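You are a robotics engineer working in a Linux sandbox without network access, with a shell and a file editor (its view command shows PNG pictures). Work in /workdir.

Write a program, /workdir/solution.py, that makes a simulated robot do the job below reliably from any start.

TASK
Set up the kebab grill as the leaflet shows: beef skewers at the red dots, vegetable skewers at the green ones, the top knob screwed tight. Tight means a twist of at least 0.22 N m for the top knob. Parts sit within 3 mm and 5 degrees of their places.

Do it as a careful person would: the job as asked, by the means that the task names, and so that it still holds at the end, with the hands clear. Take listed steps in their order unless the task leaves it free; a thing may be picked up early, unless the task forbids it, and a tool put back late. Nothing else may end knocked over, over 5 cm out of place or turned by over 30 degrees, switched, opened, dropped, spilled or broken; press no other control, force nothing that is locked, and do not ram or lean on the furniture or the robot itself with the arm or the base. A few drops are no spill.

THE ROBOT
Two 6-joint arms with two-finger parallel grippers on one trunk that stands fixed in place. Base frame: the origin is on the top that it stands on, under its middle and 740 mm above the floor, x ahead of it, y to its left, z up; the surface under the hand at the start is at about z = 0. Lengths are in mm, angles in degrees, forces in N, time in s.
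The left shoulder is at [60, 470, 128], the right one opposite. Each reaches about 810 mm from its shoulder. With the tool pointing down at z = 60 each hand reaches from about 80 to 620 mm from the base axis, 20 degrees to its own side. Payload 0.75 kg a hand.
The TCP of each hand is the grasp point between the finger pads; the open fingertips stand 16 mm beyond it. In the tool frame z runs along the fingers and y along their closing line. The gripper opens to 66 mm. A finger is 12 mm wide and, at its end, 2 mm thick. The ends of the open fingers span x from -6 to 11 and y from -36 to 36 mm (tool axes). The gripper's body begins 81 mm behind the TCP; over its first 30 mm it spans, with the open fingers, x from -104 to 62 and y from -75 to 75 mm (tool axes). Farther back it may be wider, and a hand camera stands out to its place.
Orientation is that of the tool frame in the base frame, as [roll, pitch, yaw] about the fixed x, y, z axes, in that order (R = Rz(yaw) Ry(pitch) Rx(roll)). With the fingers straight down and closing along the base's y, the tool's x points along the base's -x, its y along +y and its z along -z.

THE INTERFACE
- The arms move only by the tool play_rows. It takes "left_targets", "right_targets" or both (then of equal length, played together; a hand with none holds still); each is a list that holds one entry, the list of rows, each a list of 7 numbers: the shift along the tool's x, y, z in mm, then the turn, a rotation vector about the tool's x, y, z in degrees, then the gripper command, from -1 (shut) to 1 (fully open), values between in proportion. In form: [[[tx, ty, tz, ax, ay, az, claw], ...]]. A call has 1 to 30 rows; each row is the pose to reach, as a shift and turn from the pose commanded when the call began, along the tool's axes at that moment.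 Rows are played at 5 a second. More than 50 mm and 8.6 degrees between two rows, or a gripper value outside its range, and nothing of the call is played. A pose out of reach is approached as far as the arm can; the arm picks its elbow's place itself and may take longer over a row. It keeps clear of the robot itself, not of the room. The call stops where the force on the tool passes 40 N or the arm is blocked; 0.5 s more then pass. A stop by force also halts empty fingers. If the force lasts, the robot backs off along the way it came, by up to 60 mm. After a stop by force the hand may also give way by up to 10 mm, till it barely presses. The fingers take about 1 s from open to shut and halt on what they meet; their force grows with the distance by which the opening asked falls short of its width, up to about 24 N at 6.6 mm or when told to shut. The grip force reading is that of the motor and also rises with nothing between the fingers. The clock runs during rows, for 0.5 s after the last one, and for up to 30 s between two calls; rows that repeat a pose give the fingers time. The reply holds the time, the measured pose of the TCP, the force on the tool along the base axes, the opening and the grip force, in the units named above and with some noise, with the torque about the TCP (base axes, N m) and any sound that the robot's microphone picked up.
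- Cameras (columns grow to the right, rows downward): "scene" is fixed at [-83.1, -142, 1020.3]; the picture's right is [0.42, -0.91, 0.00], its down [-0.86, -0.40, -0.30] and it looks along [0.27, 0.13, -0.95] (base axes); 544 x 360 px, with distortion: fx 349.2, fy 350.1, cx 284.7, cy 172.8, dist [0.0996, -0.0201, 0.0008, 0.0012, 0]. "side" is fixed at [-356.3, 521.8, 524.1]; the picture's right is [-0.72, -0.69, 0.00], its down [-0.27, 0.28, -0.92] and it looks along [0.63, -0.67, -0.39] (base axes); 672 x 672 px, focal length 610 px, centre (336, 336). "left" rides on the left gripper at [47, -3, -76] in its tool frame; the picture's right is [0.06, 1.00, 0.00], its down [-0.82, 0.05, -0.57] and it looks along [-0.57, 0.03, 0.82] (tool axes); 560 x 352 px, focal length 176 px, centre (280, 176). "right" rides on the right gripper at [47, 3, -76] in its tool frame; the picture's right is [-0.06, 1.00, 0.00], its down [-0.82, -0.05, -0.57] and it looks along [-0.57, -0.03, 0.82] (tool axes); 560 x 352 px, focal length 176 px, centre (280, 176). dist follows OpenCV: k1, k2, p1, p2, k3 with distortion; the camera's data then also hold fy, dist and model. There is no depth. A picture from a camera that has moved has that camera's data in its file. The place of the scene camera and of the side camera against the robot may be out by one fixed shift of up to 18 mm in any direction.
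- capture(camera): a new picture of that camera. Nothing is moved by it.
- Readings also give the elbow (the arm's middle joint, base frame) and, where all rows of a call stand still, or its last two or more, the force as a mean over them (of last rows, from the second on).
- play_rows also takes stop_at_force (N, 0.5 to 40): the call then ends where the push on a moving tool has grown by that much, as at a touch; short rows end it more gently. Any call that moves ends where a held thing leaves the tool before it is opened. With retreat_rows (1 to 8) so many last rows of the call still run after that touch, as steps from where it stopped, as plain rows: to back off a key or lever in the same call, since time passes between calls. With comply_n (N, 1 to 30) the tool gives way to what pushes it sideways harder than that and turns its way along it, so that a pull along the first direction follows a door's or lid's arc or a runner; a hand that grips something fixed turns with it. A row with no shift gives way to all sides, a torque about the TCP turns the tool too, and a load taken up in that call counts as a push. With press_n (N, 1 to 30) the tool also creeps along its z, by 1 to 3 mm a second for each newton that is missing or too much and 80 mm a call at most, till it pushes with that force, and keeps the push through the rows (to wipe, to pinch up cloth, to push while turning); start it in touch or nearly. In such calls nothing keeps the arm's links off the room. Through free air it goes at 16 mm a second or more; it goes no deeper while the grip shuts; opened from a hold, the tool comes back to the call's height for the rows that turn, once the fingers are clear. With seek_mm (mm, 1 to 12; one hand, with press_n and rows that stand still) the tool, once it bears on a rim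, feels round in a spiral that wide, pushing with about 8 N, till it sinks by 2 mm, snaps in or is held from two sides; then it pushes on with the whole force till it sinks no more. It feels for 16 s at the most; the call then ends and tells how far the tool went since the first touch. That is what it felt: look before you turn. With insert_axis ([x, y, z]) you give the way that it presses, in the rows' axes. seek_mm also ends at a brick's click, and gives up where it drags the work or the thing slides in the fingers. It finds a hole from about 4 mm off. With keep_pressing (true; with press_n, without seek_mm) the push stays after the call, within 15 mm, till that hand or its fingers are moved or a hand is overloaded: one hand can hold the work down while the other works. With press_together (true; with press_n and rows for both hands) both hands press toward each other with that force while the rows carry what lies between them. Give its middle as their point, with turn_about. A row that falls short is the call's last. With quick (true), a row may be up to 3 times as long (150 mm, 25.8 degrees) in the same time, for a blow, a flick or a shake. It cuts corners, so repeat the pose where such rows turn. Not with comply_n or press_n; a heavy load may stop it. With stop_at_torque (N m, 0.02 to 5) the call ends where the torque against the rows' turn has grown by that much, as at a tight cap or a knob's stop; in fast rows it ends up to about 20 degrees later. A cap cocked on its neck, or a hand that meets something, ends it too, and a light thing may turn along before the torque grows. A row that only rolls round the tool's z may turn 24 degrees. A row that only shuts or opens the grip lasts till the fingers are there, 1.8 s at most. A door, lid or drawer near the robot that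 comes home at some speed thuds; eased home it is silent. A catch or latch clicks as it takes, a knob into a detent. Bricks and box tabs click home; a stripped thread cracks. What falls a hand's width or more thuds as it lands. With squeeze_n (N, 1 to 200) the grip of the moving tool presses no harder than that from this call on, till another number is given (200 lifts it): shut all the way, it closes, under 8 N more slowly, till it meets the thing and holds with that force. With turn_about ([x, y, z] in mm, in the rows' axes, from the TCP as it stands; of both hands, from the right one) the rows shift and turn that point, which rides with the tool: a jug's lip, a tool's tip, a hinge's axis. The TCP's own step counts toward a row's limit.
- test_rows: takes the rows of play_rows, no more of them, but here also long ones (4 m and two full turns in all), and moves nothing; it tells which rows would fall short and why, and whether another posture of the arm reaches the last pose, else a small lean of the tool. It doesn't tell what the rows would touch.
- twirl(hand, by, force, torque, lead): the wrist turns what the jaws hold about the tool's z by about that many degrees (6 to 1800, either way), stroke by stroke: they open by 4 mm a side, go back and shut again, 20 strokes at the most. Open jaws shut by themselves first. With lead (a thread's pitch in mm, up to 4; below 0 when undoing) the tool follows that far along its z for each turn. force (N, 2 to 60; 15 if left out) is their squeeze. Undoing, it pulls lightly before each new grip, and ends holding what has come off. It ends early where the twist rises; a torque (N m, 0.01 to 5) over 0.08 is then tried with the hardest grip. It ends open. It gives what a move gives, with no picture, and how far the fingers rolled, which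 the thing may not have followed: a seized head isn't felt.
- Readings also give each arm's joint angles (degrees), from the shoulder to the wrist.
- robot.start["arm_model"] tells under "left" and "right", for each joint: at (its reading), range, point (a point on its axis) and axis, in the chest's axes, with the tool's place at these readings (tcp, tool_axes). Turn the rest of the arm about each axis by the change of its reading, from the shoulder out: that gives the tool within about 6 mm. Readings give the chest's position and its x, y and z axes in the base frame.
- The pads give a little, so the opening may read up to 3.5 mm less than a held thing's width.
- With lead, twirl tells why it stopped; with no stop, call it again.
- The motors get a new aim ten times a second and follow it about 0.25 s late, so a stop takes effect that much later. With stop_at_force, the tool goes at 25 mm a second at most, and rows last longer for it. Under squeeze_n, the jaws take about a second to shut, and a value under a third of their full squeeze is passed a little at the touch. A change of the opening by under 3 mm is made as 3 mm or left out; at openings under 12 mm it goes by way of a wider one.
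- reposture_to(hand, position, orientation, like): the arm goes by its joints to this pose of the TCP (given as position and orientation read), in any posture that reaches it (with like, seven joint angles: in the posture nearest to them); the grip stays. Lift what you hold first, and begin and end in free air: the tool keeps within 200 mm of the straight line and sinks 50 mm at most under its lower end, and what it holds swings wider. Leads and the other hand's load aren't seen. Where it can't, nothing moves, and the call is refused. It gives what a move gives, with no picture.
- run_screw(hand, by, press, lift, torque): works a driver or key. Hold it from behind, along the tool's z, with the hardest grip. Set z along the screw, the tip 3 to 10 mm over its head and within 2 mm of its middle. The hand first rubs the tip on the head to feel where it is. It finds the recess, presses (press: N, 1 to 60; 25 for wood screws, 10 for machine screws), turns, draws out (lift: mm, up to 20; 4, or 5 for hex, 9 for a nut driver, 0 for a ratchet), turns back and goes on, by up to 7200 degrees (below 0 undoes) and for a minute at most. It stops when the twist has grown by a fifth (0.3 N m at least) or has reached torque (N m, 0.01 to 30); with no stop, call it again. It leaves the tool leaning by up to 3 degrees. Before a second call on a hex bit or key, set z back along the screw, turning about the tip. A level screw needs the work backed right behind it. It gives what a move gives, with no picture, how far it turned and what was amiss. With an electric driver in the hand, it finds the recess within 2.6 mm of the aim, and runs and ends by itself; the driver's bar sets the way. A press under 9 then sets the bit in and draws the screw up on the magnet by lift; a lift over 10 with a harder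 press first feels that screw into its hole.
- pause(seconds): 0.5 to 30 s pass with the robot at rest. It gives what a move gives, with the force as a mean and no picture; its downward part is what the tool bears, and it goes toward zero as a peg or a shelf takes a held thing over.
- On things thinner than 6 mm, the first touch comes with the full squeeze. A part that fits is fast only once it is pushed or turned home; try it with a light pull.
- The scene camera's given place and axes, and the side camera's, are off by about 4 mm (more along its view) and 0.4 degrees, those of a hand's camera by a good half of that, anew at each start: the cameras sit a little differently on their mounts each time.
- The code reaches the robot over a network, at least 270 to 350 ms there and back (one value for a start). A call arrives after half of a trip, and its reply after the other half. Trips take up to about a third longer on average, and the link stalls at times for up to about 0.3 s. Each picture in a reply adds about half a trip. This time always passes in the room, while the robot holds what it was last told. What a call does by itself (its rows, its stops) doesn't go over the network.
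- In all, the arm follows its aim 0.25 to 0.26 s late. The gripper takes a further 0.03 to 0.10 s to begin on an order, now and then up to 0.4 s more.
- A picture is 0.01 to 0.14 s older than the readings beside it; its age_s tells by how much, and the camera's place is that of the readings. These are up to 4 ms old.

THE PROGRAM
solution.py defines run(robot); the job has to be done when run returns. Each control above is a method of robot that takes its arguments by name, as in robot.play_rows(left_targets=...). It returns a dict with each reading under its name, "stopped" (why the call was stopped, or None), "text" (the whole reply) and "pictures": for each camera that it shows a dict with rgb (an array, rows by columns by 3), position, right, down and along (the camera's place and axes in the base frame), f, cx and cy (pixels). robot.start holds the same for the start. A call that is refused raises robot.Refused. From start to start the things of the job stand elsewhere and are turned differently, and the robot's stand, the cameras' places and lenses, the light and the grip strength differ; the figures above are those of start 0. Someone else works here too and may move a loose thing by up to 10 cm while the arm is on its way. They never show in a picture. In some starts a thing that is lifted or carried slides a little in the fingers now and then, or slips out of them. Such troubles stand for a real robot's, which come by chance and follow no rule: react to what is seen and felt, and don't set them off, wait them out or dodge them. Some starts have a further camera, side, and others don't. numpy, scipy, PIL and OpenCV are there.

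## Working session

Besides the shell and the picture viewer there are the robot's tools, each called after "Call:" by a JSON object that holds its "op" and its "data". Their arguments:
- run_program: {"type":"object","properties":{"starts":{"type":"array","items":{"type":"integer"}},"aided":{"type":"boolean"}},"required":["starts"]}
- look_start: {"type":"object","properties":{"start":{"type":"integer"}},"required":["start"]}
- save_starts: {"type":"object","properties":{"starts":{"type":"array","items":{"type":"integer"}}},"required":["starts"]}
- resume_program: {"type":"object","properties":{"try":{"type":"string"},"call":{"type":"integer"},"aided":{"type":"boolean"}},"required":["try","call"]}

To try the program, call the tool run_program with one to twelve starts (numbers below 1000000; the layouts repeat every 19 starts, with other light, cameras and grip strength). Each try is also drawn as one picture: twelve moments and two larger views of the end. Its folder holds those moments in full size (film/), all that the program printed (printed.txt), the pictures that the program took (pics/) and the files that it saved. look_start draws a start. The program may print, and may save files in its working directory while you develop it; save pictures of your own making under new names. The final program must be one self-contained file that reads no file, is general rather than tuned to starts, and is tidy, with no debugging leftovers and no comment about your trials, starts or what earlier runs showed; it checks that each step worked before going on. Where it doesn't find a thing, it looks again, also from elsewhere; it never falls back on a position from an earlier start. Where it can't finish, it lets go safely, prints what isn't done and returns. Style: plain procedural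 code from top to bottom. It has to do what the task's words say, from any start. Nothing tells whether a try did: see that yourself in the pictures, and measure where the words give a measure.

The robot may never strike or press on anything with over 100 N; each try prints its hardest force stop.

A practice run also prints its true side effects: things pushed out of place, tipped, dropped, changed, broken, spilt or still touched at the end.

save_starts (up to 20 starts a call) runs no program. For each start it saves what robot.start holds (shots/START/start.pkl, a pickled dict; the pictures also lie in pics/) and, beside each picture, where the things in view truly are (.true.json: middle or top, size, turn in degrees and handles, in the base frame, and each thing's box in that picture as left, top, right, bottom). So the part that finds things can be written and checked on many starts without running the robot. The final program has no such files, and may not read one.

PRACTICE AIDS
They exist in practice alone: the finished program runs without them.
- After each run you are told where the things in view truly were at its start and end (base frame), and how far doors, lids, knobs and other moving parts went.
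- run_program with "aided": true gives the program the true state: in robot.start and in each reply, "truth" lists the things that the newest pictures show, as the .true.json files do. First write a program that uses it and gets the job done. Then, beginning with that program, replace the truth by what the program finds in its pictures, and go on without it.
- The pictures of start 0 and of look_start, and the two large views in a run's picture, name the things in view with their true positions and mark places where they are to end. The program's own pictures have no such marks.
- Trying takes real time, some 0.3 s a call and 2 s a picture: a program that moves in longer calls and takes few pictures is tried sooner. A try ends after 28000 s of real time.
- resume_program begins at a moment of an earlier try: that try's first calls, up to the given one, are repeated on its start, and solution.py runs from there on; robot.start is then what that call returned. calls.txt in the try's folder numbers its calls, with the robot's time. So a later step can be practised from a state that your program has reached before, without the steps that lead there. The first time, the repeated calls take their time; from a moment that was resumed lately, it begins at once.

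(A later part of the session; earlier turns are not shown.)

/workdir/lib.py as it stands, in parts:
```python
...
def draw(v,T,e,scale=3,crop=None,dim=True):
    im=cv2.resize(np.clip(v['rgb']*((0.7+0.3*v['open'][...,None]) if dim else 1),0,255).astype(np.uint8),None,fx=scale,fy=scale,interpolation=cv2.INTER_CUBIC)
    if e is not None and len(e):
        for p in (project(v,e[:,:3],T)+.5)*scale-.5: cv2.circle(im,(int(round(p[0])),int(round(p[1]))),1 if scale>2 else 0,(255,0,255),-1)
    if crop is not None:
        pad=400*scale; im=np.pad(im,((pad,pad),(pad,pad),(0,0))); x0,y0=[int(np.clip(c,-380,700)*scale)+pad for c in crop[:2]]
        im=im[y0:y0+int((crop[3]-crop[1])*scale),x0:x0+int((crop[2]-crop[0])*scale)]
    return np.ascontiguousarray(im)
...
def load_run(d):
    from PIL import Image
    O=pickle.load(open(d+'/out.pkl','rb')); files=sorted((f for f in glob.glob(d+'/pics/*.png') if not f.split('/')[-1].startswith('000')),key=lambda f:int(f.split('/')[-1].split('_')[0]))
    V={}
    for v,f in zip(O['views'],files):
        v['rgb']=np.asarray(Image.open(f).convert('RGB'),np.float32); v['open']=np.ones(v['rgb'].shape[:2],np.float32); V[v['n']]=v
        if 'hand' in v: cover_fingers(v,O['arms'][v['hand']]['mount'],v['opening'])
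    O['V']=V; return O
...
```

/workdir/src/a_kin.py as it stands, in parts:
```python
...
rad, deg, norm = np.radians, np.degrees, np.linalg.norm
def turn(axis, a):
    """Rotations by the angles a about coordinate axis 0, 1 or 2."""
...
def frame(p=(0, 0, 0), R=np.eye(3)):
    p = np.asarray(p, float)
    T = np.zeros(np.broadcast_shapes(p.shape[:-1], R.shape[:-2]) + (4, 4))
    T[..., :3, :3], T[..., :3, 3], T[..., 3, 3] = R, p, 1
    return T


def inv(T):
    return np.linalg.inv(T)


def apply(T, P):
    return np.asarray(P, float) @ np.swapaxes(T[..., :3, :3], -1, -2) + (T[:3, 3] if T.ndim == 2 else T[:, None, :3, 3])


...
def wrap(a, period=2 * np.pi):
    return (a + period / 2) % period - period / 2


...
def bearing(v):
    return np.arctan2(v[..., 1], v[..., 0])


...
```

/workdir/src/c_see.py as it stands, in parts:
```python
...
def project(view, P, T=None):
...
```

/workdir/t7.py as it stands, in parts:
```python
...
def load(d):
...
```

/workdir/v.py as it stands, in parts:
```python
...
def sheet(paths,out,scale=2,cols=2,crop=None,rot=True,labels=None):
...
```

View /workdir/runs/014_start100/pics/072_scene.png

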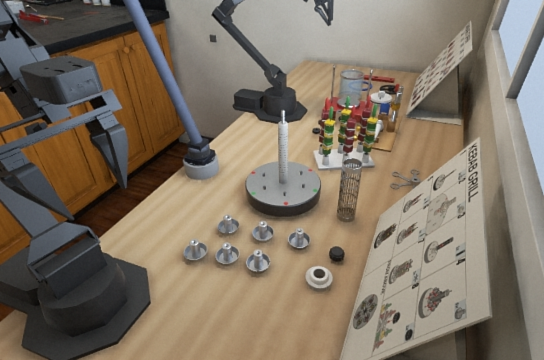

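```bash
cd /workdir && python - <<'E'
import glob,json,numpy as np,re
rows={}
for f in glob.glob('shots/*/pics/000_scene.json')+glob.glob('runs/*/pics/000_scene.json'):
    d=json.load(open(f)); n=int(re.findall(r'(?:start|shots/)(\d+)',f)[-1])
    rows[n]=(np.round(d['position']),np.round(d['along'],2),round(d['f']),len(glob.glob(f.replace('scene','side'))))
for n in sorted(rows): print(n,n%19,*rows[n])
E
```

```text
0 0 [ -83. -142. 1020.] [ 0.27  0.13 -0.95] 349 1
1 1 [ 141.   67. 1071.] [ 0.12 -0.04 -0.99] 396 1
2 2 [  75.  163. 1371.] [ 0.13 -0.2  -0.97] 475 1
3 3 [ 274. -217. 1080.] [-0.05  0.16 -0.99] 293 1
4 4 [ 554. -201. 1004.] [-0.32  0.22 -0.92] 343 1
5 5 [ 554. -107. 1026.] [-0.25  0.14 -0.96] 328 1
6 6 [  -8.  -58. 1072.] [ 0.22  0.05 -0.97] 326 1
7 7 [ 144.    6. 1065.] [ 0.03 -0.03 -1.  ] 277 1
8 8 [   6.  -83. 1054.] [ 0.18  0.1  -0.98] 307 1
9 9 [ 350. -305. 1056.] [-0.1   0.24 -0.96] 324 1
10 10 [  73. -143. 1041.] [ 0.2   0.16 -0.97] 311 1
11 11 [ 226.  163. 1382.] [ 0.06 -0.15 -0.99] 488 1
12 12 [  78.  -33. 1088.] [ 0.2  -0.   -0.98] 242 1
13 13 [ -51. -126. 1043.] [ 0.25  0.1  -0.96] 368 1
14 14 [  38.  -81. 1049.] [ 0.17  0.06 -0.98] 331 1
15 15 [  31.   74. 1046.] [ 0.15 -0.1  -0.98] 312 1
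16 16 [   7.   43. 1046.] [ 0.2  -0.19 -0.96] 343 1
17 17 [  1. -70. 993.] [ 0.27  0.06 -0.96] 423 1
18 18 [  94.  -62. 1074.] [ 0.16  0.06 -0.98] 401 1
20 1 [  44. -102. 1059.] [ 0.15  0.07 -0.99] 371 1
21 2 [ 221. -208. 1043.] [ 0.08  0.2  -0.98] 303 1
23 4 [-153.   72. 1329.] [ 0.35 -0.08 -0.93] 488 1
25 6 [  48.  -35. 1087.] [ 0.24  0.05 -0.97] 259 1
26 7 [-233. -133. 1326.] [ 0.33  0.09 -0.94] 488 1
27 8 [ -66.    6. 1032.] [ 0.28  0.01 -0.96] 450 1
29 10 [ -38.  -68. 1050.] [ 0.23  0.04 -0.97] 394 1
32 13 [  16. -155. 1059.] [ 0.19  0.1  -0.98] 367 1
33 14 [ -55.  268. 1342.] [ 0.24 -0.28 -0.93] 488 1
34 15 [ -56.   58. 1019.] [ 0.32 -0.04 -0.95] 463 1
35 16 [  48.   65. 1054.] [ 0.18 -0.18 -0.97] 340 1
36 17 [  53.  -69. 1011.] [ 0.21  0.06 -0.98] 408 1
38 0 [-256.   38. 1329.] [ 0.4  -0.04 -0.92] 488 1
39 1 [  52.  140. 1036.] [ 0.15 -0.17 -0.97] 325 1
40 2 [-46.  31. 995.] [ 0.35 -0.07 -0.93] 428 1
41 3 [  97. -300. 1046.] [ 0.23  0.24 -0.94] 322 1
43 5 [ 456. -182. 1038.] [-0.15  0.07 -0.99] 330 1
44 6 [ -20.  -73. 1068.] [ 0.22  0.06 -0.97] 337 1
46 8 [  24.   20. 1063.] [ 0.21 -0.01 -0.98] 455 1
47 9 [ 101. -314. 1037.] [ 0.23  0.26 -0.94] 326 1
49 11 [ 501.  -20. 1033.] [-0.2   0.07 -0.98] 381 1
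56 18 [ 512.   32. 1413.] [-0.2  -0.06 -0.98] 488 1
100 5 [ 568. -747.  624.] [-0.31  0.75 -0.58] 353 1
104 9 [ -33. -239. 1016.] [ 0.27  0.16 -0.95] 396 1
105 10 [  62. -212. 1065.] [ 0.23  0.18 -0.96] 346 1
107 12 [  47.   70. 1074.] [ 0.21 -0.17 -0.96] 373 1
110 15 [ -65. -213. 1056.] [ 0.28  0.19 -0.94] 376 1
111 16 [-127.  100. 1366.] [ 0.28 -0.19 -0.94] 488 1
113 18 [ 373. -314. 1048.] [-0.14  0.26 -0.96] 290 1
115 1 [  -6.  -64. 1050.] [ 0.21  0.04 -0.98] 415 1
121 7 [  57.   87. 1046.] [ 0.21 -0.06 -0.98] 368 1
```

Call:
{"op": "save_starts", "data": {"starts": [300,301,302,303,304,305,306,307,308,309,310,311,312,313,314,315,316,317,318,319]}}

```text
shots/300: start.pkl, pics/000_scene.true.json, pics/000_right.true.json, pics/000_left.true.json, pics/000_side.true.json
shots/301: start.pkl, pics/000_scene.true.json, pics/000_right.true.json, pics/000_left.true.json, pics/000_side.true.json
shots/302: start.pkl, pics/000_scene.true.json, pics/000_right.true.json, pics/000_left.true.json, pics/000_side.true.json
shots/303: start.pkl, pics/000_scene.true.json, pics/000_right.true.json, pics/000_left.true.json, pics/000_side.true.json
shots/304: start.pkl, pics/000_scene.true.json, pics/000_right.true.json, pics/000_left.true.json, pics/000_side.true.json
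shots/305: start.pkl, pics/000_scene.true.json, pics/000_right.true.json, pics/000_left.true.json, pics/000_side.true.json
shots/306: start.pkl, pics/000_scene.true.json, pics/000_right.true.json, pics/000_left.true.json, pics/000_side.true.json
shots/307: start.pkl, pics/000_scene.true.json, pics/000_right.true.json, pics/000_left.true.json, pics/000_side.true.json
shots/308: start.pkl, pics/000_scene.true.json, pics/000_right.true.json, pics/000_left.true.json, pics/000_side.true.json
shots/309: start.pkl, pics/000_scene.true.json, pics/000_right.true.json, pics/000_left.true.json, pics/000_side.true.json
shots/310: start.pkl, pics/000_scene.true.json, pics/000_right.true.json, pics/000_left.true.json, pics/000_side.true.json
shots/311: start.pkl, pics/000_scene.true.json, pics/000_right.true.json, pics/000_left.true.json, pics/000_side.true.json
shots/312: start.pkl, pics/000_scene.true.json, pics/000_right.true.json, pics/000_left.true.json, pics/000_side.true.json
shots/313: start.pkl, pics/000_scene.true.json, pics/000_right.true.json, pics/000_left.true.json, pics/000_side.true.json
shots/314: start.pkl, pics/000_scene.true.json, pics/000_right.true.json, pics/000_left.true.json, pics/000_side.true.json
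shots/315: start.pkl, pics/000_scene.true.json, pics/000_right.true.json, pics/000_left.true.json, pics/000_side.true.json
shots/316: start.pkl, pics/000_scene.true.json, pics/000_right.true.json, pics/000_left.true.json, pics/000_side.true.json
shots/317: start.pkl, pics/000_scene.true.json, pics/000_right.true.json, pics/000_left.true.json, pics/000_side.true.json
shots/318: start.pkl, pics/000_scene.true.json, pics/000_right.true.json, pics/000_left.true.json, pics/000_side.true.json
shots/319: start.pkl, pics/000_scene.true.json, pics/000_right.true.json, pics/000_left.true.json, pics/000_side.true.json
```

Call:
{"op": "save_starts", "data": {"starts": [320,321,322,323,324,325,326,327,328,329,330,331,332,333,334,335,336,337,338,339]}}

```text
shots/320: start.pkl, pics/000_scene.true.json, pics/000_right.true.json, pics/000_left.true.json, pics/000_side.true.json
shots/321: start.pkl, pics/000_scene.true.json, pics/000_right.true.json, pics/000_left.true.json, pics/000_side.true.json
shots/322: start.pkl, pics/000_scene.true.json, pics/000_right.true.json, pics/000_left.true.json, pics/000_side.true.json
shots/323: start.pkl, pics/000_scene.true.json, pics/000_right.true.json, pics/000_left.true.json, pics/000_side.true.json
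shots/324: start.pkl, pics/000_scene.true.json, pics/000_right.true.json, pics/000_left.true.json, pics/000_side.true.json
shots/325: start.pkl, pics/000_scene.true.json, pics/000_right.true.json, pics/000_left.true.json, pics/000_side.true.json
shots/326: start.pkl, pics/000_scene.true.json, pics/000_right.true.json, pics/000_left.true.json, pics/000_side.true.json
shots/327: start.pkl, pics/000_scene.true.json, pics/000_right.true.json, pics/000_left.true.json, pics/000_side.true.json
shots/328: start.pkl, pics/000_scene.true.json, pics/000_right.true.json, pics/000_left.true.json, pics/000_side.true.json
shots/329: start.pkl, pics/000_scene.true.json, pics/000_right.true.json, pics/000_left.true.json, pics/000_side.true.json
shots/330: start.pkl, pics/000_scene.true.json, pics/000_right.true.json, pics/000_left.true.json, pics/000_side.true.json
shots/331: start.pkl, pics/000_scene.true.json, pics/000_right.true.json, pics/000_left.true.json, pics/000_side.true.json
shots/332: start.pkl, pics/000_scene.true.json, pics/000_right.true.json, pics/000_left.true.json, pics/000_side.true.json
shots/333: start.pkl, pics/000_scene.true.json, pics/000_right.true.json, pics/000_left.true.json, pics/000_side.true.json
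shots/334: start.pkl, pics/000_scene.true.json, pics/000_right.true.json, pics/000_left.true.json, pics/000_side.true.json
shots/335: start.pkl, pics/000_scene.true.json, pics/000_right.true.json, pics/000_left.true.json, pics/000_side.true.json
shots/336: start.pkl, pics/000_scene.true.json, pics/000_right.true.json, pics/000_left.true.json, pics/000_side.true.json
shots/337: start.pkl, pics/000_scene.true.json, pics/000_right.true.json, pics/000_left.true.json, pics/000_side.true.json
shots/338: start.pkl, pics/000_scene.true.json, pics/000_right.true.json, pics/000_left.true.json, pics/000_side.true.json
shots/339: start.pkl, pics/000_scene.true.json, pics/000_right.true.json, pics/000_left.true.json, pics/000_side.true.json
```

Call:
{"op": "save_starts", "data": {"starts": [340,341,342,343,344,345,346,347,348,349,350,351,352,353,354,355,356,357,358,359]}}

```text
shots/340: start.pkl, pics/000_scene.true.json, pics/000_right.true.json, pics/000_left.true.json, pics/000_side.true.json
shots/341: start.pkl, pics/000_scene.true.json, pics/000_right.true.json, pics/000_left.true.json, pics/000_side.true.json
shots/342: start.pkl, pics/000_scene.true.json, pics/000_right.true.json, pics/000_left.true.json, pics/000_side.true.json
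shots/343: start.pkl, pics/000_scene.true.json, pics/000_right.true.json, pics/000_left.true.json, pics/000_side.true.json
shots/344: start.pkl, pics/000_scene.true.json, pics/000_right.true.json, pics/000_left.true.json, pics/000_side.true.json
shots/345: start.pkl, pics/000_scene.true.json, pics/000_right.true.json, pics/000_left.true.json, pics/000_side.true.json
shots/346: start.pkl, pics/000_scene.true.json, pics/000_right.true.json, pics/000_left.true.json, pics/000_side.true.json
shots/347: start.pkl, pics/000_scene.true.json, pics/000_right.true.json, pics/000_left.true.json, pics/000_side.true.json
shots/348: start.pkl, pics/000_scene.true.json, pics/000_right.true.json, pics/000_left.true.json, pics/000_side.true.json
shots/349: start.pkl, pics/000_scene.true.json, pics/000_right.true.json, pics/000_left.true.json, pics/000_side.true.json
shots/350: start.pkl, pics/000_scene.true.json, pics/000_right.true.json, pics/000_left.true.json, pics/000_side.true.json
shots/351: start.pkl, pics/000_scene.true.json, pics/000_right.true.json, pics/000_left.true.json, pics/000_side.true.json
shots/352: start.pkl, pics/000_scene.true.json, pics/000_right.true.json, pics/000_left.true.json, pics/000_side.true.json
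shots/353: start.pkl, pics/000_scene.true.json, pics/000_right.true.json, pics/000_left.true.json, pics/000_side.true.json
shots/354: start.pkl, pics/000_scene.true.json, pics/000_right.true.json, pics/000_left.true.json, pics/000_side.true.json
shots/355: start.pkl, pics/000_scene.true.json, pics/000_right.true.json, pics/000_left.true.json, pics/000_side.true.json
shots/356: start.pkl, pics/000_scene.true.json, pics/000_right.true.json, pics/000_left.true.json, pics/000_side.true.json
shots/357: start.pkl, pics/000_scene.true.json, pics/000_right.true.json, pics/000_left.true.json, pics/000_side.true.json
shots/358: start.pkl, pics/000_scene.true.json, pics/000_right.true.json, pics/000_left.true.json, pics/000_side.true.json
shots/359: start.pkl, pics/000_scene.true.json, pics/000_right.true.json, pics/000_left.true.json, pics/000_side.true.json
```

Call:
{"op": "save_starts", "data": {"starts": [360,361,362,363,364,365,366,367,368,369,370,371,372,373,374,375,376,377,378,379]}}

```text
shots/360: start.pkl, pics/000_scene.true.json, pics/000_right.true.json, pics/000_left.true.json, pics/000_side.true.json
shots/361: start.pkl, pics/000_scene.true.json, pics/000_right.true.json, pics/000_left.true.json, pics/000_side.true.json
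shots/362: start.pkl, pics/000_scene.true.json, pics/000_right.true.json, pics/000_left.true.json, pics/000_side.true.json
shots/363: start.pkl, pics/000_scene.true.json, pics/000_right.true.json, pics/000_left.true.json, pics/000_side.true.json
shots/364: start.pkl, pics/000_scene.true.json, pics/000_right.true.json, pics/000_left.true.json, pics/000_side.true.json
shots/365: start.pkl, pics/000_scene.true.json, pics/000_right.true.json, pics/000_left.true.json, pics/000_side.true.json
shots/366: start.pkl, pics/000_scene.true.json, pics/000_right.true.json, pics/000_left.true.json, pics/000_side.true.json
shots/367: start.pkl, pics/000_scene.true.json, pics/000_right.true.json, pics/000_left.true.json, pics/000_side.true.json
shots/368: start.pkl, pics/000_scene.true.json, pics/000_right.true.json, pics/000_left.true.json, pics/000_side.true.json
shots/369: start.pkl, pics/000_scene.true.json, pics/000_right.true.json, pics/000_left.true.json, pics/000_side.true.json
shots/370: start.pkl, pics/000_scene.true.json, pics/000_right.true.json, pics/000_left.true.json, pics/000_side.true.json
shots/371: start.pkl, pics/000_scene.true.json, pics/000_right.true.json, pics/000_left.true.json, pics/000_side.true.json
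shots/372: start.pkl, pics/000_scene.true.json, pics/000_right.true.json, pics/000_left.true.json, pics/000_side.true.json
shots/373: start.pkl, pics/000_scene.true.json, pics/000_right.true.json, pics/000_left.true.json, pics/000_side.true.json
shots/374: start.pkl, pics/000_scene.true.json, pics/000_right.true.json, pics/000_left.true.json, pics/000_side.true.json
shots/375: start.pkl, pics/000_scene.true.json, pics/000_right.true.json, pics/000_left.true.json, pics/000_side.true.json
shots/376: start.pkl, pics/000_scene.true.json, pics/000_right.true.json, pics/000_left.true.json, pics/000_side.true.json
shots/377: start.pkl, pics/000_scene.true.json, pics/000_right.true.json, pics/000_left.true.json, pics/000_side.true.json
shots/378: start.pkl, pics/000_scene.true.json, pics/000_right.true.json, pics/000_left.true.json, pics/000_side.true.json
shots/379: start.pkl, pics/000_scene.true.json, pics/000_right.true.json, pics/000_left.true.json, pics/000_side.true.json
```

```bash
cd /workdir && python - <<'E'
import glob,json,numpy as np,re
rows={}
for n in range(300,380):
    d=json.load(open('shots/%d/pics/000_scene.json'%n))
    rows[n]=(np.round(d['position']),np.round(d['along'],2),round(d['f']))
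low=[n for n in rows if rows[n][1][2]>-0.88]
print(len(low))
for n in low: print(n,n%19,*rows[n])
print('highest tilt of the others',sorted((rows[n][1][2],n) for n in rows if n not in low)[-5:])
E
```

```text
1
366 5 [ 541. -623.  793.] [-0.23  0.62 -0.75] 329
highest tilt of the others [(np.float64(-0.92), 307), (np.float64(-0.92), 326), (np.float64(-0.92), 364), (np.float64(-0.9), 352), (np.float64(-0.9), 354)]
```

```bash
cd /workdir && cat v.py && python - <<'E'
from v import sheet
from PIL import Image
import numpy as np
fs=['shots/%d/pics/000_scene.png'%n for n in (309,328,347,366,352,354)]
sheet([np.array(Image.open(f).convert('RGB')) for f in fs],'view/a.png',1.0,3,rot=False,labels=['309','328','347','366','352','354'])
E
```

```text
import sys
from PIL import Image, ImageDraw
def sheet(paths,out,scale=2,cols=2,crop=None,rot=True,labels=None):
    ims=[]
    for k,p in enumerate(paths):
        im=Image.open(p).convert('RGB') if isinstance(p,str) else Image.fromarray(p)
        c=crop[k] if isinstance(crop,list) else crop
        if c: im=im.crop(c)
        if rot and (not isinstance(p,str) or 'left' in p or 'right' in p): im=im.rotate(180)
        im=im.resize((int(im.width*scale),int(im.height*scale)),Image.BICUBIC)
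        ImageDraw.Draw(im).text((3,3),labels[k] if labels else (p.split('/')[-1] if isinstance(p,str) else str(k)),fill=(255,255,0),font_size=14)
        ims.append(im)
    w=max(i.width for i in ims);h=max(i.height for i in ims)
    W=Image.new('RGB',(w*min(cols,len(ims)),h*((len(ims)+cols-1)//cols)))
    for i,im in enumerate(ims): W.paste(im,((i%cols)*w,(i//cols)*h))
    W.save(out)
```

View /workdir/view/a.png

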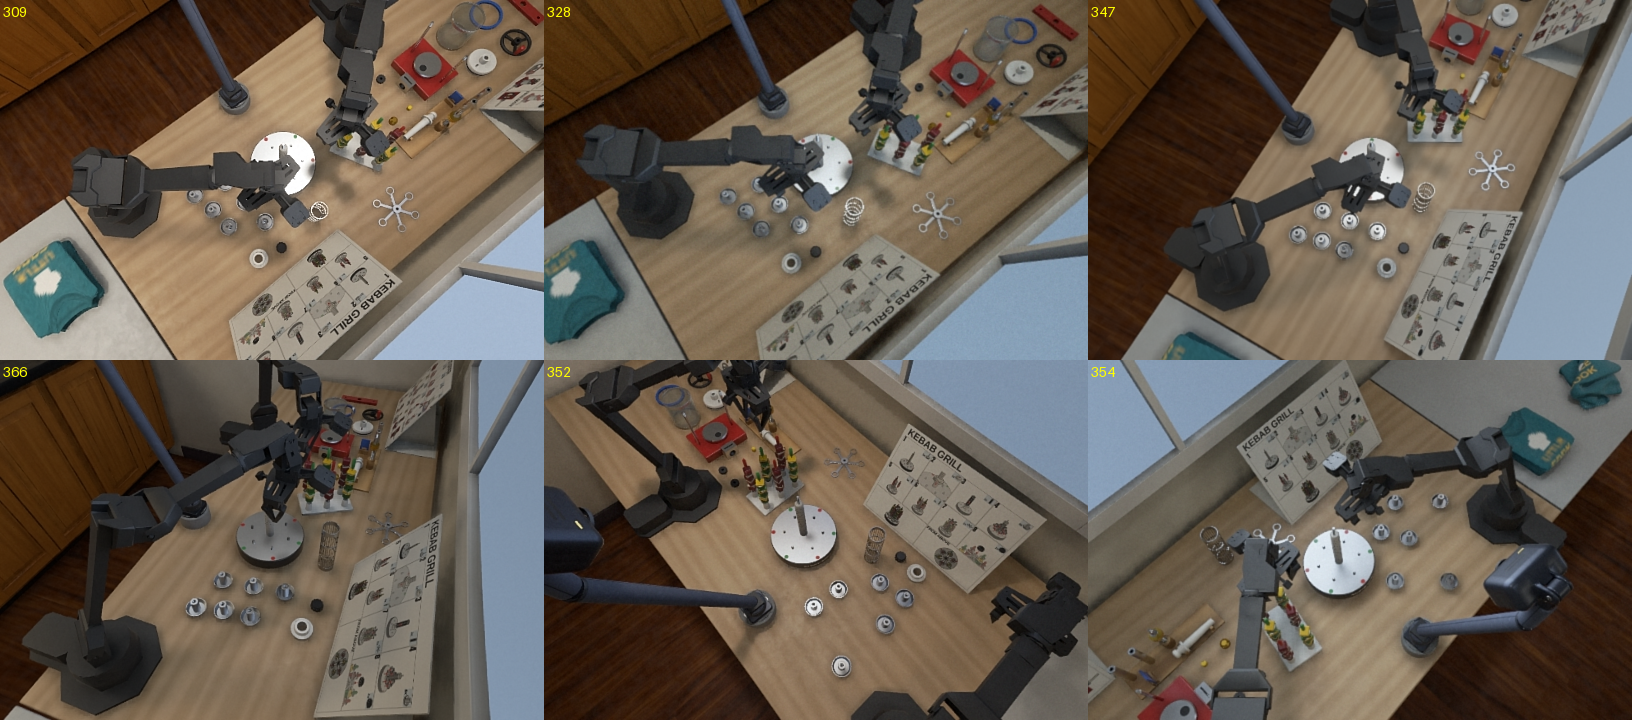

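```bash
cd /workdir && grep -n -E "MOUNT (beef|veg|star)|LEFT (beef|veg|star)|handle|TROUBLE|side |hold star|TRUE|trued" runs/014_start111/log.txt | cut -c1-200 | head -70; grep -n -A45 "MOUNT star" runs/014_start111/log.txt | head -75 | cut -c1-170
```

```text
165:260 594s p51 MOUNT beef skewer 3 5 left 22.14 25.00 under [-28.    4.3  96.7 -23.1  89.  114.5]
173:276 637s p55 side 0.90 1.01 -3.00 rod 155.44 2.22 square 0.85
179:285 650s p56 side 0.85 -3.02 -6.00 rod 19.94 -5.24 square 0.76
181:289 656s p57 LEFT beef skewer 3 0.62 [ 1.3  7.6 -0.6] -0.00
184:289 656s p57 MOUNT beef skewer 2 1 left 20.89 25.00 under [ -67.6   -3.9  106.6   13.2   98.5 -148.1]
192:305 703s p61 side 0.85 -0.00 0.00 rod 66.95 1.01 square 0.72
198:310 711s p62 side 0.85 -0.00 -1.50 rod 1.95 3.63 square 0.67
200:315 719s p63 LEFT beef skewer 2 0.66 [-5.5  1.8 -0.4] 0.00
204:324 733s p64 LEFT beef skewer 2 0.88 [-1.7  3.  -0.9] 0.00
207:324 733s p64 MOUNT beef skewer 1 3 left 18.84 25.00 under [-45.4   9.7  89.6 -17.7  98.4 134.8]
215:340 772s p68 side 0.80 3.02 1.50 rod 74.36 4.64 square 0.82
221:349 784s p69 side 0.85 -4.03 0.00 rod 1.08 -0.81 square 0.80
223:353 791s p70 LEFT beef skewer 1 0.56 [-0.8 -5.  -0.3] 0.00
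227:361 805s p71 LEFT beef skewer 1 0.73 [-4.3 -4.5 -0.4] 0.00
231:371 820s p72 LEFT beef skewer 1 0.80 [-7.5 -1.5 -0.3] 0.00
234:371 820s p72 MOUNT vegetable skewer 2 4 left 15.29 25.00 under [-35.9   6.5  93.8 -25.2  82.4  98.1]
242:386 859s p76 side 0.55 5.04 -3.00 rod 72.46 5.24 square 0.83
248:394 870s p77 side 0.41 -2.02 -6.00 rod 2.69 -6.05 square 0.73
250:400 880s p78 LEFT vegetable skewer 2 0.70 [-0.8 -4.5 -0.3] 0.00
254:409 895s p79 LEFT vegetable skewer 2 0.69 [-6.7  2.4 -0.5] -0.00
258:417 910s p80 LEFT vegetable skewer 2 0.67 [-4.8  1.6 -0.9] -0.00
261:417 910s p80 MOUNT vegetable skewer 3 0 left 16.80 25.00 under [-31.5  -8.9 112.  -25.   81.6 103.2]
269:432 945s p84 side 0.86 4.03 0.00 rod 90.89 4.64 square 0.74
275:441 957s p85 side 0.80 -2.02 -3.00 rod -2.14 2.02 square 0.67
277:447 966s p86 LEFT vegetable skewer 3 0.61 [ 4.1  3.9 -0.3] 0.00
281:458 982s p87 LEFT vegetable skewer 3 0.69 [ 1.   5.7 -0.3] 0.00
284:458 982s p87 MOUNT vegetable skewer 1 2 left 28.50 25.00 under [ -80.4   -6.7  109.7   24.8   82.6 -104.9]
292:474 1026s p91 side 0.62 -0.00 -3.00 rod 93.60 -2.22 square 0.59
298:481 1036s p92 side 0.33 -4.03 -4.50 rod -3.23 -8.06 square 0.54
300:488 1046s p93 LEFT vegetable skewer 1 0.70 [ 0.9  5.3 -0.2] -0.00
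304:493 1067s p94 handle 3 0.57 [-4.6  2.8 -0. ]
306:493 1067s p94 MOUNT beef skewer 1 3 left 23.23 25.00 under [-77.6  20.   65.6  24.6  90.1 -79.6]
310:509 1094s p97 LEFT beef skewer 1 0.77 [-1.8  6.4  0.1] -0.00
314:512 1099s p98 handle 3 0.88 [-2.7  5.5  0. ]
315:512 1099s p98 handle 1 0.58 [-0.5  5.4 -0.1]
316:512 1099s p98 handle 5 0.71 [ 1.1  9.4 -0.3]
317:512 1099s p98 handle 2 0.65 [ 0.1  3.6 -0.1]
318:512 1099s p98 handle 4 0.57 [-6.8  5.2 -0.1]
320:512 1099s p98 MOUNT vegetable skewer 2 4 right 19.48 25.00 under [65.6  8.3 82.4 -0.9 64.3  2.2]
324:526 1124s p101 LEFT vegetable skewer 2 0.76 [-1.1  8.4  0.3] 0.00
328:529 1136s p102 handle 3 0.85 [-2.4  4.2  0.1]
329:529 1136s p102 handle 1 0.49 [ 5. -2. -0.]
330:529 1136s p102 handle 5 0.52 [-2.   9.3 -0.2]
331:529 1136s p102 handle 2 0.60 [ 2.6  4.8 -0.1]
332:529 1136s p102 handle 4 0.57 [-5.6  6.1 -0. ]
333:529 1136s p102 handle 0 0.64 [ 2.1  8.4 -0. ]
334:529 1136s p102 MOUNT star 1 None left 12.69 20.00 under [-35.1  35.1  80.7  -0.7  44.2   1.8]
339:540 1158s p105 hold star 0.72 [ 2.8  0.6 -2.6] [0.8 0.9 0.6]
352:552 1192s p106 hold star 0.62 [ 0.1 -0.   0.4] [ 1.8  4.  11.9]
359:558 1207s p108 hold star 0.71 [-0.  0.  0.] [-0.2  0.  -0.1]
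376:578 1261s p111 LEFT star 1 0.45 [ 2.9  0.4 16.5] 7.89
383:592 1293s p114 LEFT star 1 0.43 [ 1.3  1.2 -0.3] 8.94
388:600 1305s p115 LEFT star 1 0.44 [ 0.8 -0.7 -0.6] 9.45
393:608 1318s p116 LEFT star 1 0.44 [-0.9  1.6  3.8] 8.98
395:608 1318s p116 TROUBLE the star doesn't stay in its place
407:622 1365s p121 TRUE left 11.89 40.00 10.46 [-40.9  12.3  82.6 -38.7  72.   75.6]
409:633 1388s p122 trued 0.61 [ 2.5 -1.5 -1.3] -1.80 7.42
411:639 1401s p123 trued 0.51 [2.7 4.2 0.6] -3.00 6.16
412:639 1401s p123 TROUBLE the star isn't seen on its seat
421:651 1434s p127 handle 3 0.84 [ 1.9 -6.4 -0.2]
423:651 1434s p127 MOUNT beef skewer 1 3 right 22.81 25.00 under [ 77.7  22.6  61.4 -18.6  79.1  48.5]
427:663 1462s p129 TROUBLE the beef skewer isn't in the fingers
435:673 1489s p132 MOUNT beef skewer 1 3 right 22.47 25.00 under [ 77.3  21.8  62.8 -17.5  77.6  45.2]
439:692 1527s p135 LEFT beef skewer 1 0.65 [ 3.1 -5.7  0.1] -0.00
443:695 1538s p136 handle 3 0.60 [ 3.4 -7.5 -0.1]
444:695 1538s p136 handle 1 0.46 [ 2.7 -0.4 -0. ]
445:695 1538s p136 handle 5 0.50 [-4.  -5.7  0. ]
446:695 1538s p136 handle 2 0.60 [0.  5.6 0. ]
447:695 1538s p136 handle 4 0.64 [-0.3 -6.3 -0.2]
449:695 1538s p136 MOUNT vegetable skewer 2 4 right 19.48 25.00 under [65.2  7.5 83.3  2.3 64.2 -5.3]
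334:529 1136s p102 MOUNT star 1 None left 12.69 20.00 under [-35.1  35.1  80.7  -0.7  44.2   1.8]
335-532 1142s p103 locate star 1 0.78 [-1.3  4.2 -0.4]
336-534 1145s p104 locate star 1 0.52 [-0.9  0.1 -0.3]
337-537 1150s p104 shut [-0.4  0.9 -1.8] 24.80 32.80
338-538 1152s p104 bring True 15.92 [-64.6  19.4  53.8   6.1  87.3 -16.9]
339-540 1158s p105 hold star 0.72 [ 2.8  0.6 -2.6] [0.8 0.9 0.6]
340-540 1158s p105 note None
341-540 1158s p105 base 0.31 13 [ 0.5  0.7  0.1 -0. ]
342-541 1161s p105   at 38.00 [ 0.3 -0.9 36.8] [ 3.3 -5.7  1.4]
343-543 1164s p105   at 21.00 [-0.5  0.  31. ] [ 2.6 -3.3  7.1]
344-544 1169s p105   wiggle 1.50 27.28 [ 2.  -4.6  3.5]
345-545 1170s p105   at 21.00 [ 1.3  1.4 27.3] [ 2.  -5.5  5.6]
346-546 1172s p105   at 7.00 [ 1.7  0.8 26.8] [ 1.4 -3.  12. ]
347-547 1176s p105   wiggle 1.50 26.55 [ 0.9 -4.2  5.3]
348-548 1181s p105   wiggle 3.00 24.88 [ 2.2 -4.2  5.6]
349-549 1185s p105   wiggle 4.50 24.62 [ 1.5 -4.2  5. ]
350-550 1190s p105   wiggle 6.00 24.39 [ 2.5 -5.5  5.7]
351-551 1192s p105   at 46.00 [-0.4 -0.2 45.5] [-2.3  4.8 -3.9]
352-552 1192s p106 hold star 0.62 [ 0.1 -0.   0.4] [ 1.8  4.  11.9]
353-552 1192s p106 note None
354-552 1192s p106 base 0.56 9 [ 0.2  1.   0.  -0.1]
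355-554 1200s p106 peer right 1.00 355.42 [ 0.1 -0.8  0.6] 1.00
356-555 1200s p107 base 0.94 110 [-0.4  1.2 -0.1 -0.1]
357-555 1200s p107 BASE AT [297.9  19.4  -1.7] -6.86
358-556 1205s p107 bring True 14.87 [-61.8  13.1  64.2  -1.1  77.2  -2.7]
359-558 1207s p108 hold star 0.71 [-0.  0.  0.] [-0.2  0.  -0.1]
360-558 1207s p108 note None
361-558 1207s p108 base 0.00 1 [0. 0. 0. 0.]
362-559 1210s p108   at 38.00 [ 0.3  0.5 37.5] [ 2.1 -4.1  0.5]
363-560 1212s p108   at 21.00 [ 0.3 -0.2 31. ] [ 0.4 -2.1  6.1]
364-561 1217s p108   wiggle 1.50 27.46 [ 2.5 -4.8  3.9]
365-562 1218s p108   at 21.00 [ 1.4  0.2 27.5] [ 3.1 -4.6  4.4]
366-563 1220s p108   at 7.00 [ 2.1 -0.5 27. ] [ 0.9 -2.4 10. ]
367-564 1224s p108   wiggle 1.50 26.87 [ 2.7 -4.1  5.5]
368-565 1229s p108   wiggle 3.00 26.82 [ 2.  -4.8  5. ]
369-566 1234s p108   wiggle 4.50 26.64 [ 1.  -3.3  6.4]
370-567 1238s p108   wiggle 6.00 21.62 [ 3.3 -6.6  3.2]
371-568 1240s p108   at 7.00 [ 3.1 -1.3 18.2] [ 3.2 -6.9  6.9]
372-569 1242s p108   at -7.00 [ 3.3 -1.7 17.5] [ 1.5 -3.4 12.2]
373-570 1246s p108 peer right 1.00 176.94 [-0.3 -0.8  0.5] 1.00
374-572 1250s p109 peer right 1.00 184.64 [-0.3 -0.9  0.2] 1.00
375-575 1257s p110   at 0.00 [ 0.3 -0.1  3.1] [ 0.  -1.4 -1.5]
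376-578 1261s p111 LEFT star 1 0.45 [ 2.9  0.4 16.5] 7.89
377-578 1261s p111 base 0.00 2 [0. 0. 0. 0.]
378-581 1268s p111 shut [ 0.   0.7 -2.4] 24.50 32.70
379-582 1270s p111   at -7.00 [ 0.8  0.1 16.6] [ 1.3 -0.4 12.2]
--
463:716 1581s p140 MOUNT star 1 None left -17.55 50.00 over [-43.2  27.9  97.4 -60.8  58.3 -68.4]
464-716 1581s p140 PINCH star 1 left 50 1 -17.55
465-716 1581s p140 TROUBLE there is no room to take the star
466-716 1581s p140 CHECKPOINT trouble
467-721 1600s p140 peer left 1.00 359.86 [0.1 0.7 0.7] 1.00
468-722 1600s p141 base 0.58 115 [-1.2  1.8 -0.5 -0. ]
469-722 1600s p141 BASE AT [297.8  18.1  -1.7] -6.65
470-724 1605s p142 LOOK FOR star 1 [301.9  29.7   0. ] [((380, 152), 0.7), ((220, 105), 0.21), ((455, -20), 0.17)]
471-725 1610s p142 peer left 0.86 193.50 [-0.2  0.6  0.8] 1.00
472-726 1610s p143 scan [380.  152.5   0. ] 0.26 [361.1 174.7  -1.7] 0.00
473-728 1624s p143 peer left 0.71 284.84 [0.1 0.5 0.9] 1.00
474-729 1624s p144 scan [301.9  29.7  43.3] 0.38 [249.8  99.5  -1.7] 0.00
475-730 1629s p144 peer left 1.00 237.85 [0.  0.4 0.9] 1.00
476-731 1629s p145 scan [297.8  18.1 220.3] 0.59 [300.2  20.1 222.9] 2.14
477-732 1636s p145 peer left 0.71 306.77 [ 0. -0.  1.] 1.00
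478-733 1636s p146 scan [220. 105.   0.] 0.31 [359.2 154.5  -1.7] 0.00
479-736 1655s p146 peer left 0.71 264.29 [0.1 0.2 1. ] 1.00
480-737 1655s p147 scan [455. -20.   0.] 0.25 [390.2 147.4  -1.7] 0.00
481-741 1677s p147 peer left 0.71 327.19 [-0.4  0.3  0.9] 1.00
482-742 1677s p148 scan [301.9  29.7   0. ] 0.43 [279.3   2.7  43.3] 0.00
483-745 1696s p148 peer left 0.86 203.73 [-0.5  0.   0.9] 1.00
484-746 1696s p149 scan [380.  152.5   0. ] 0.30 [381.  182.6  -1.7] 0.00
485-747 1704s p149 peer left 0.71 325.14 [0.  0.6 0.8] 1.00
486-748 1704s p150 scan [301.9  29.7  43.3] 0.67 [294.1  32.8  43.3] 0.00
487-749 1711s p150 peer left 1.00 174.96 [0.3 0.2 0.9] 1.00
488-750 1711s p151 handle 3 0.31 [ 7.2 -1.1  0. ]
489-750 1711s p151 handle 1 0.68 [-0.6  7.9  0. ]
490-750 1711s p151 handle 5 0.54 [ 7.  -3.6 -0.1]
```

```bash
cd /workdir && cat > t90.py <<'E'
from lib import *
O=load_run('runs/014_start111'); V=O['V']
B=O['grill']['T']
ims=[];lab=[]
for n in (94,98,102,109,110,111):
    v=V[n]; c=project(v,apply(B,[0,0,235]))
    ims.append(draw(v,v['T'],None,3,(c[0]-110,c[1]-90,c[0]+110,c[1]+90),False)); lab.append(str(n))
sheet(ims,'view/a.png',0.9,3,rot=False,labels=lab)
for n in (93,94,98,102,105):
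    tr=O['truth'][n]
    print(n,[ (t['name'],np.round(apply(inv(B),t.get('middle',[0,0,0])),1).tolist()) for t in tr if 'skewer' in t['name']] if tr else None)
print(O['truth'][102][0])
E
python t90.py
```

```text
93 [('beef skewer', [-293.8, -53.2, 1.7]), ('vegetable skewer', [-293.8, -53.2, 1.7]), ('beef skewer', [-293.8, -53.2, 1.7]), ('vegetable skewer', [-293.8, -53.2, 1.7]), ('beef skewer', [-293.8, -53.2, 1.7]), ('vegetable skewer', [-293.8, -53.2, 1.7])]
94 [('beef skewer', [-293.8, -53.2, 1.7]), ('vegetable skewer', [-293.8, -53.2, 1.7]), ('beef skewer', [-293.8, -53.2, 1.7]), ('vegetable skewer', [-293.8, -53.2, 1.7]), ('beef skewer', [-293.8, -53.2, 1.7]), ('vegetable skewer', [-293.8, -53.2, 1.7])]
98 [('beef skewer', [-293.8, -53.2, 1.7]), ('vegetable skewer', [-293.8, -53.2, 1.7]), ('beef skewer', [-293.8, -53.2, 1.7]), ('vegetable skewer', [-293.8, -53.2, 1.7]), ('beef skewer', [-293.8, -53.2, 1.7]), ('vegetable skewer', [-293.8, -53.2, 1.7])]
102 [('beef skewer', [-293.8, -53.2, 1.7]), ('vegetable skewer', [-293.8, -53.2, 1.7]), ('beef skewer', [-293.8, -53.2, 1.7]), ('vegetable skewer', [-293.8, -53.2, 1.7]), ('beef skewer', [-293.8, -53.2, 1.7]), ('vegetable skewer', [-293.8, -53.2, 1.7])]
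105 [('beef skewer', [-293.8, -53.2, 1.7]), ('vegetable skewer', [-293.8, -53.2, 1.7]), ('beef skewer', [-293.8, -53.2, 1.7]), ('vegetable skewer', [-293.8, -53.2, 1.7]), ('beef skewer', [-293.8, -53.2, 1.7]), ('vegetable skewer', [-293.8, -53.2, 1.7])]
{'name': 'kebab grill base', 'centre': [296.0, 19.0, 127.0], 'size': [206.0, 206.0, 254.0], 'yaw': -97.0, 'tilt': 0, 'foot_top_z': [0.0, 254.0]}
```

View /workdir/view/a.png

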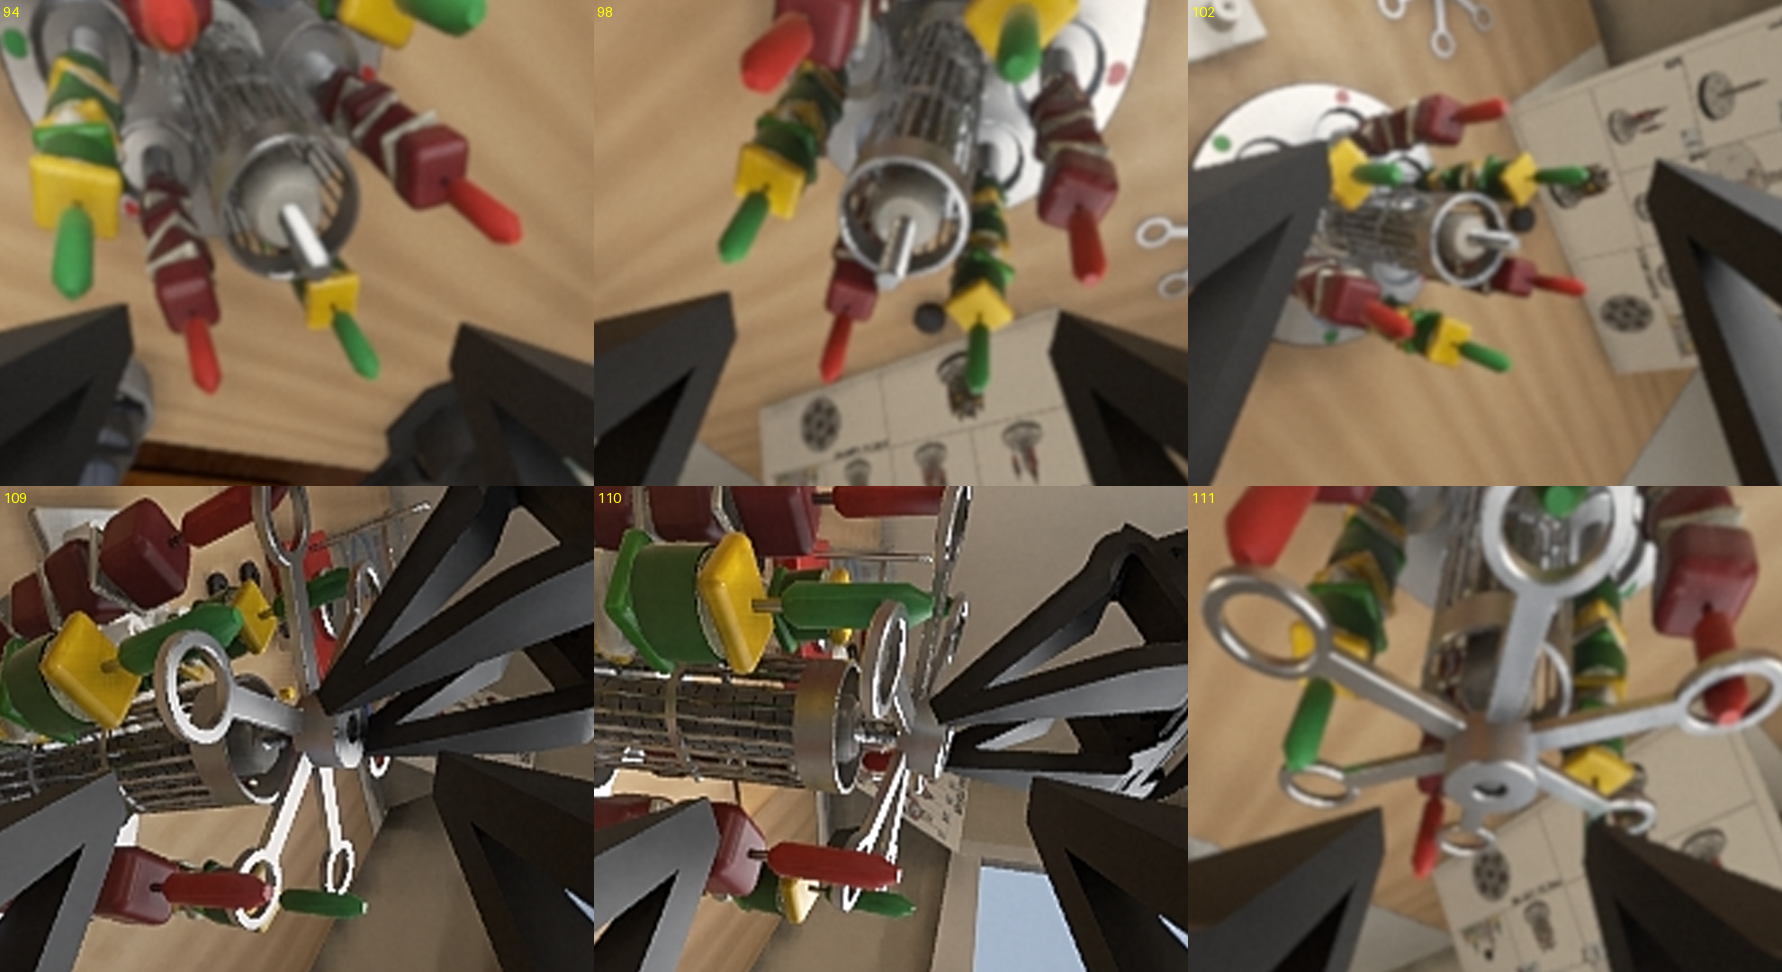

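```bash
cd /workdir && cat > t90.py <<'E'
from lib import *
d=sys.argv[1]
O=load_run(d); V=O['V']
ns=[int(a) for a in sys.argv[2:]]
for n in ns:
    tr=O['truth'][n]
    b=[t for t in tr if 'base' in t['name']][0]
    B=frame([b['centre'][0],b['centre'][1],0],turn(2,bearing(O['grill']['T'][:3,0])))
    out=[]
    for t in tr:
        c=apply(inv(B),t['centre'])
        if 'skewer' in t['name'] and norm(c[:2])<90:
            k=int(np.round(bearing(c)/(np.pi/3)))%6
            o=turn(2,-k*np.pi/3)@c-[60,0,0]
            out.append((k,'%d:(%.1f,%.1f,%.0f t%s)'%(k,o[0],o[1],o[2],t['tilt'])))
        if 'star' in t['name']: out.append((9,'star %s yaw %.1f t%s'%(np.round(c,1),wrap(t['yaw']-b['yaw']+30,60),t['tilt'])))
    print(n,' '.join(s for _,s in sorted(out)))
print([t for t in tr if 'skewer' in t['name']][0])
E
python t90.py runs/014_start111 57 63 64 70 71 72 78 79 80 86 87 93 94 97 98 101 102 105 106 108 111 114
```

```text
57 5:(0.8,2.1,155 t2) star [207.1 149.1   8. ] yaw -20.0 t0
63 1:(-3.4,1.0,155 t2) 5:(-0.1,2.5,155 t2) star [207.1 149.1   8. ] yaw -20.0 t0
64 1:(-1.0,2.8,155 t2) 5:(-0.1,2.5,155 t2) star [207.1 149.1   8. ] yaw -20.0 t0
70 1:(-1.0,2.8,155 t2) 3:(0.8,-3.0,155 t2) 5:(-0.1,2.5,155 t2) star [207.1 149.1   8. ] yaw -20.0 t0
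71 1:(-1.0,2.8,155 t2) 3:(-1.2,-3.2,155 t2) 5:(-0.1,2.5,155 t2) star [207.1 149.1   8. ] yaw -20.0 t0
72 1:(-1.0,2.8,155 t2) 3:(-2.6,-0.3,155 t2) 5:(-0.1,2.5,155 t2) star [207.1 149.1   8. ] yaw -20.0 t0
78 1:(-1.0,2.8,155 t2) 3:(-3.6,-0.4,155 t2) 4:(0.2,-3.8,155 t2) 5:(-0.1,2.5,155 t2) star [207.1 149.1   8. ] yaw -20.0 t0
79 1:(-1.0,2.8,155 t2) 3:(-3.4,-1.4,155 t2) 4:(-2.8,0.2,155 t2) 5:(-0.1,2.5,155 t2) star [207.1 149.1   8. ] yaw -20.0 t0
80 1:(-1.0,2.8,155 t2) 3:(-3.4,-1.4,155 t2) 4:(-2.2,-0.6,155 t1) 5:(-0.1,2.5,155 t2) star [207.1 149.1   8. ] yaw -20.0 t0
86 0:(1.3,1.1,155 t2) 1:(-1.0,2.8,155 t2) 3:(-3.4,-1.4,155 t2) 4:(-2.0,0.8,155 t2) 5:(-0.1,2.5,155 t3) star [207.1 149.1   8. ] yaw -20.0 t0
87 0:(0.1,3.0,155 t2) 1:(-1.0,2.8,155 t2) 3:(-3.4,-1.4,155 t2) 4:(-2.0,0.8,155 t2) 5:(-0.1,2.5,155 t3) star [207.1 149.1   8. ] yaw -20.0 t0
93 0:(0.1,3.0,155 t2) 1:(-0.2,3.4,155 t2) 2:(1.2,3.0,155 t2) 3:(-3.4,-1.4,155 t2) 4:(-2.8,0.2,155 t2) 5:(-0.1,2.5,155 t3) star [207.1 149.1   8. ] yaw -20.0 t0
94 0:(0.1,3.0,155 t2) 1:(-0.2,3.4,155 t2) 2:(1.2,3.0,155 t2) 3:(-3.4,-1.4,155 t2) 4:(-2.8,0.2,155 t2) 5:(-0.1,2.5,155 t3) star [207.1 149.1   8. ] yaw -20.0 t0
97 0:(0.1,3.0,155 t2) 1:(-0.2,3.4,155 t2) 2:(1.2,3.0,155 t2) 3:(1.1,3.1,155 t2) 4:(-2.8,0.2,155 t2) 5:(-0.1,2.5,155 t3) star [207.1 149.1   8. ] yaw -20.0 t0
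98 0:(0.1,3.0,155 t2) 1:(-0.2,3.4,155 t2) 2:(1.2,3.0,155 t2) 3:(1.1,3.1,155 t2) 4:(-2.8,0.2,155 t2) 5:(-0.1,2.5,155 t3) star [207.1 149.1   8. ] yaw -20.0 t0
101 0:(0.1,3.0,155 t2) 1:(-0.2,3.4,155 t2) 2:(1.2,3.0,155 t2) 3:(1.1,3.1,155 t2) 4:(0.4,2.6,155 t2) 5:(-0.1,2.5,155 t3) star [207.1 149.1   8. ] yaw -20.0 t0
102 0:(0.1,3.0,155 t2) 1:(-0.2,3.4,155 t2) 2:(1.2,3.0,155 t2) 3:(1.1,3.1,155 t2) 4:(0.4,2.6,155 t2) 5:(-0.1,2.5,155 t3) star [207.1 149.1   8. ] yaw -20.0 t0
105 0:(0.1,3.0,155 t2) 1:(-0.2,3.4,155 t2) 2:(1.2,3.0,155 t2) 3:(1.1,3.1,155 t2) 4:(0.4,2.6,155 t2) 5:(-0.1,2.5,155 t3) star [ -1.6  -3.2 274. ] yaw -30.0 t0
106 0:(2.6,-1.7,155 t2) 1:(-0.2,3.4,155 t2) 2:(3.6,0.9,155 t2) 3:(4.6,-1.5,155 t2) 4:(-1.0,-2.2,155 t2) 5:(2.0,-2.8,155 t2) star [ -2.9  -1.3 277. ] yaw -18.0 t3
108 0:(2.6,-1.7,155 t2) 1:(-0.2,3.4,155 t2) 2:(3.6,0.9,155 t2) 3:(4.6,-1.5,155 t2) 4:(-1.0,-2.2,155 t2) 5:(2.0,-2.8,155 t2) star [ -3.   -0.3 275. ] yaw -30.0 t1
111 0:(3.0,-4.7,155 t3) 1:(-0.8,4.2,155 t3) 2:(1.6,3.9,155 t2) 3:(4.6,-1.5,155 t3) 4:(-1.6,-6.4,155 t3) 5:(3.0,-5.4,155 t4) star [ -0.   0. 248.] yaw -24.0 t9
114 0:(3.6,-1.6,155 t2) 1:(-0.8,4.2,155 t3) 2:(1.1,5.3,155 t3) 3:(4.6,-1.5,155 t3) 4:(0.2,-3.8,155 t2) 5:(2.0,-2.8,155 t2) star [ -0.   0. 230.] yaw -18.0 t0
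{'name': 'beef skewer', 'centre': [328.0, 69.0, 155.0], 'size': [27.0, 26.0, 190.0], 'yaw': 148.0, 'tilt': 3, 'foot_top_z': [59.0, 251.0]}
```

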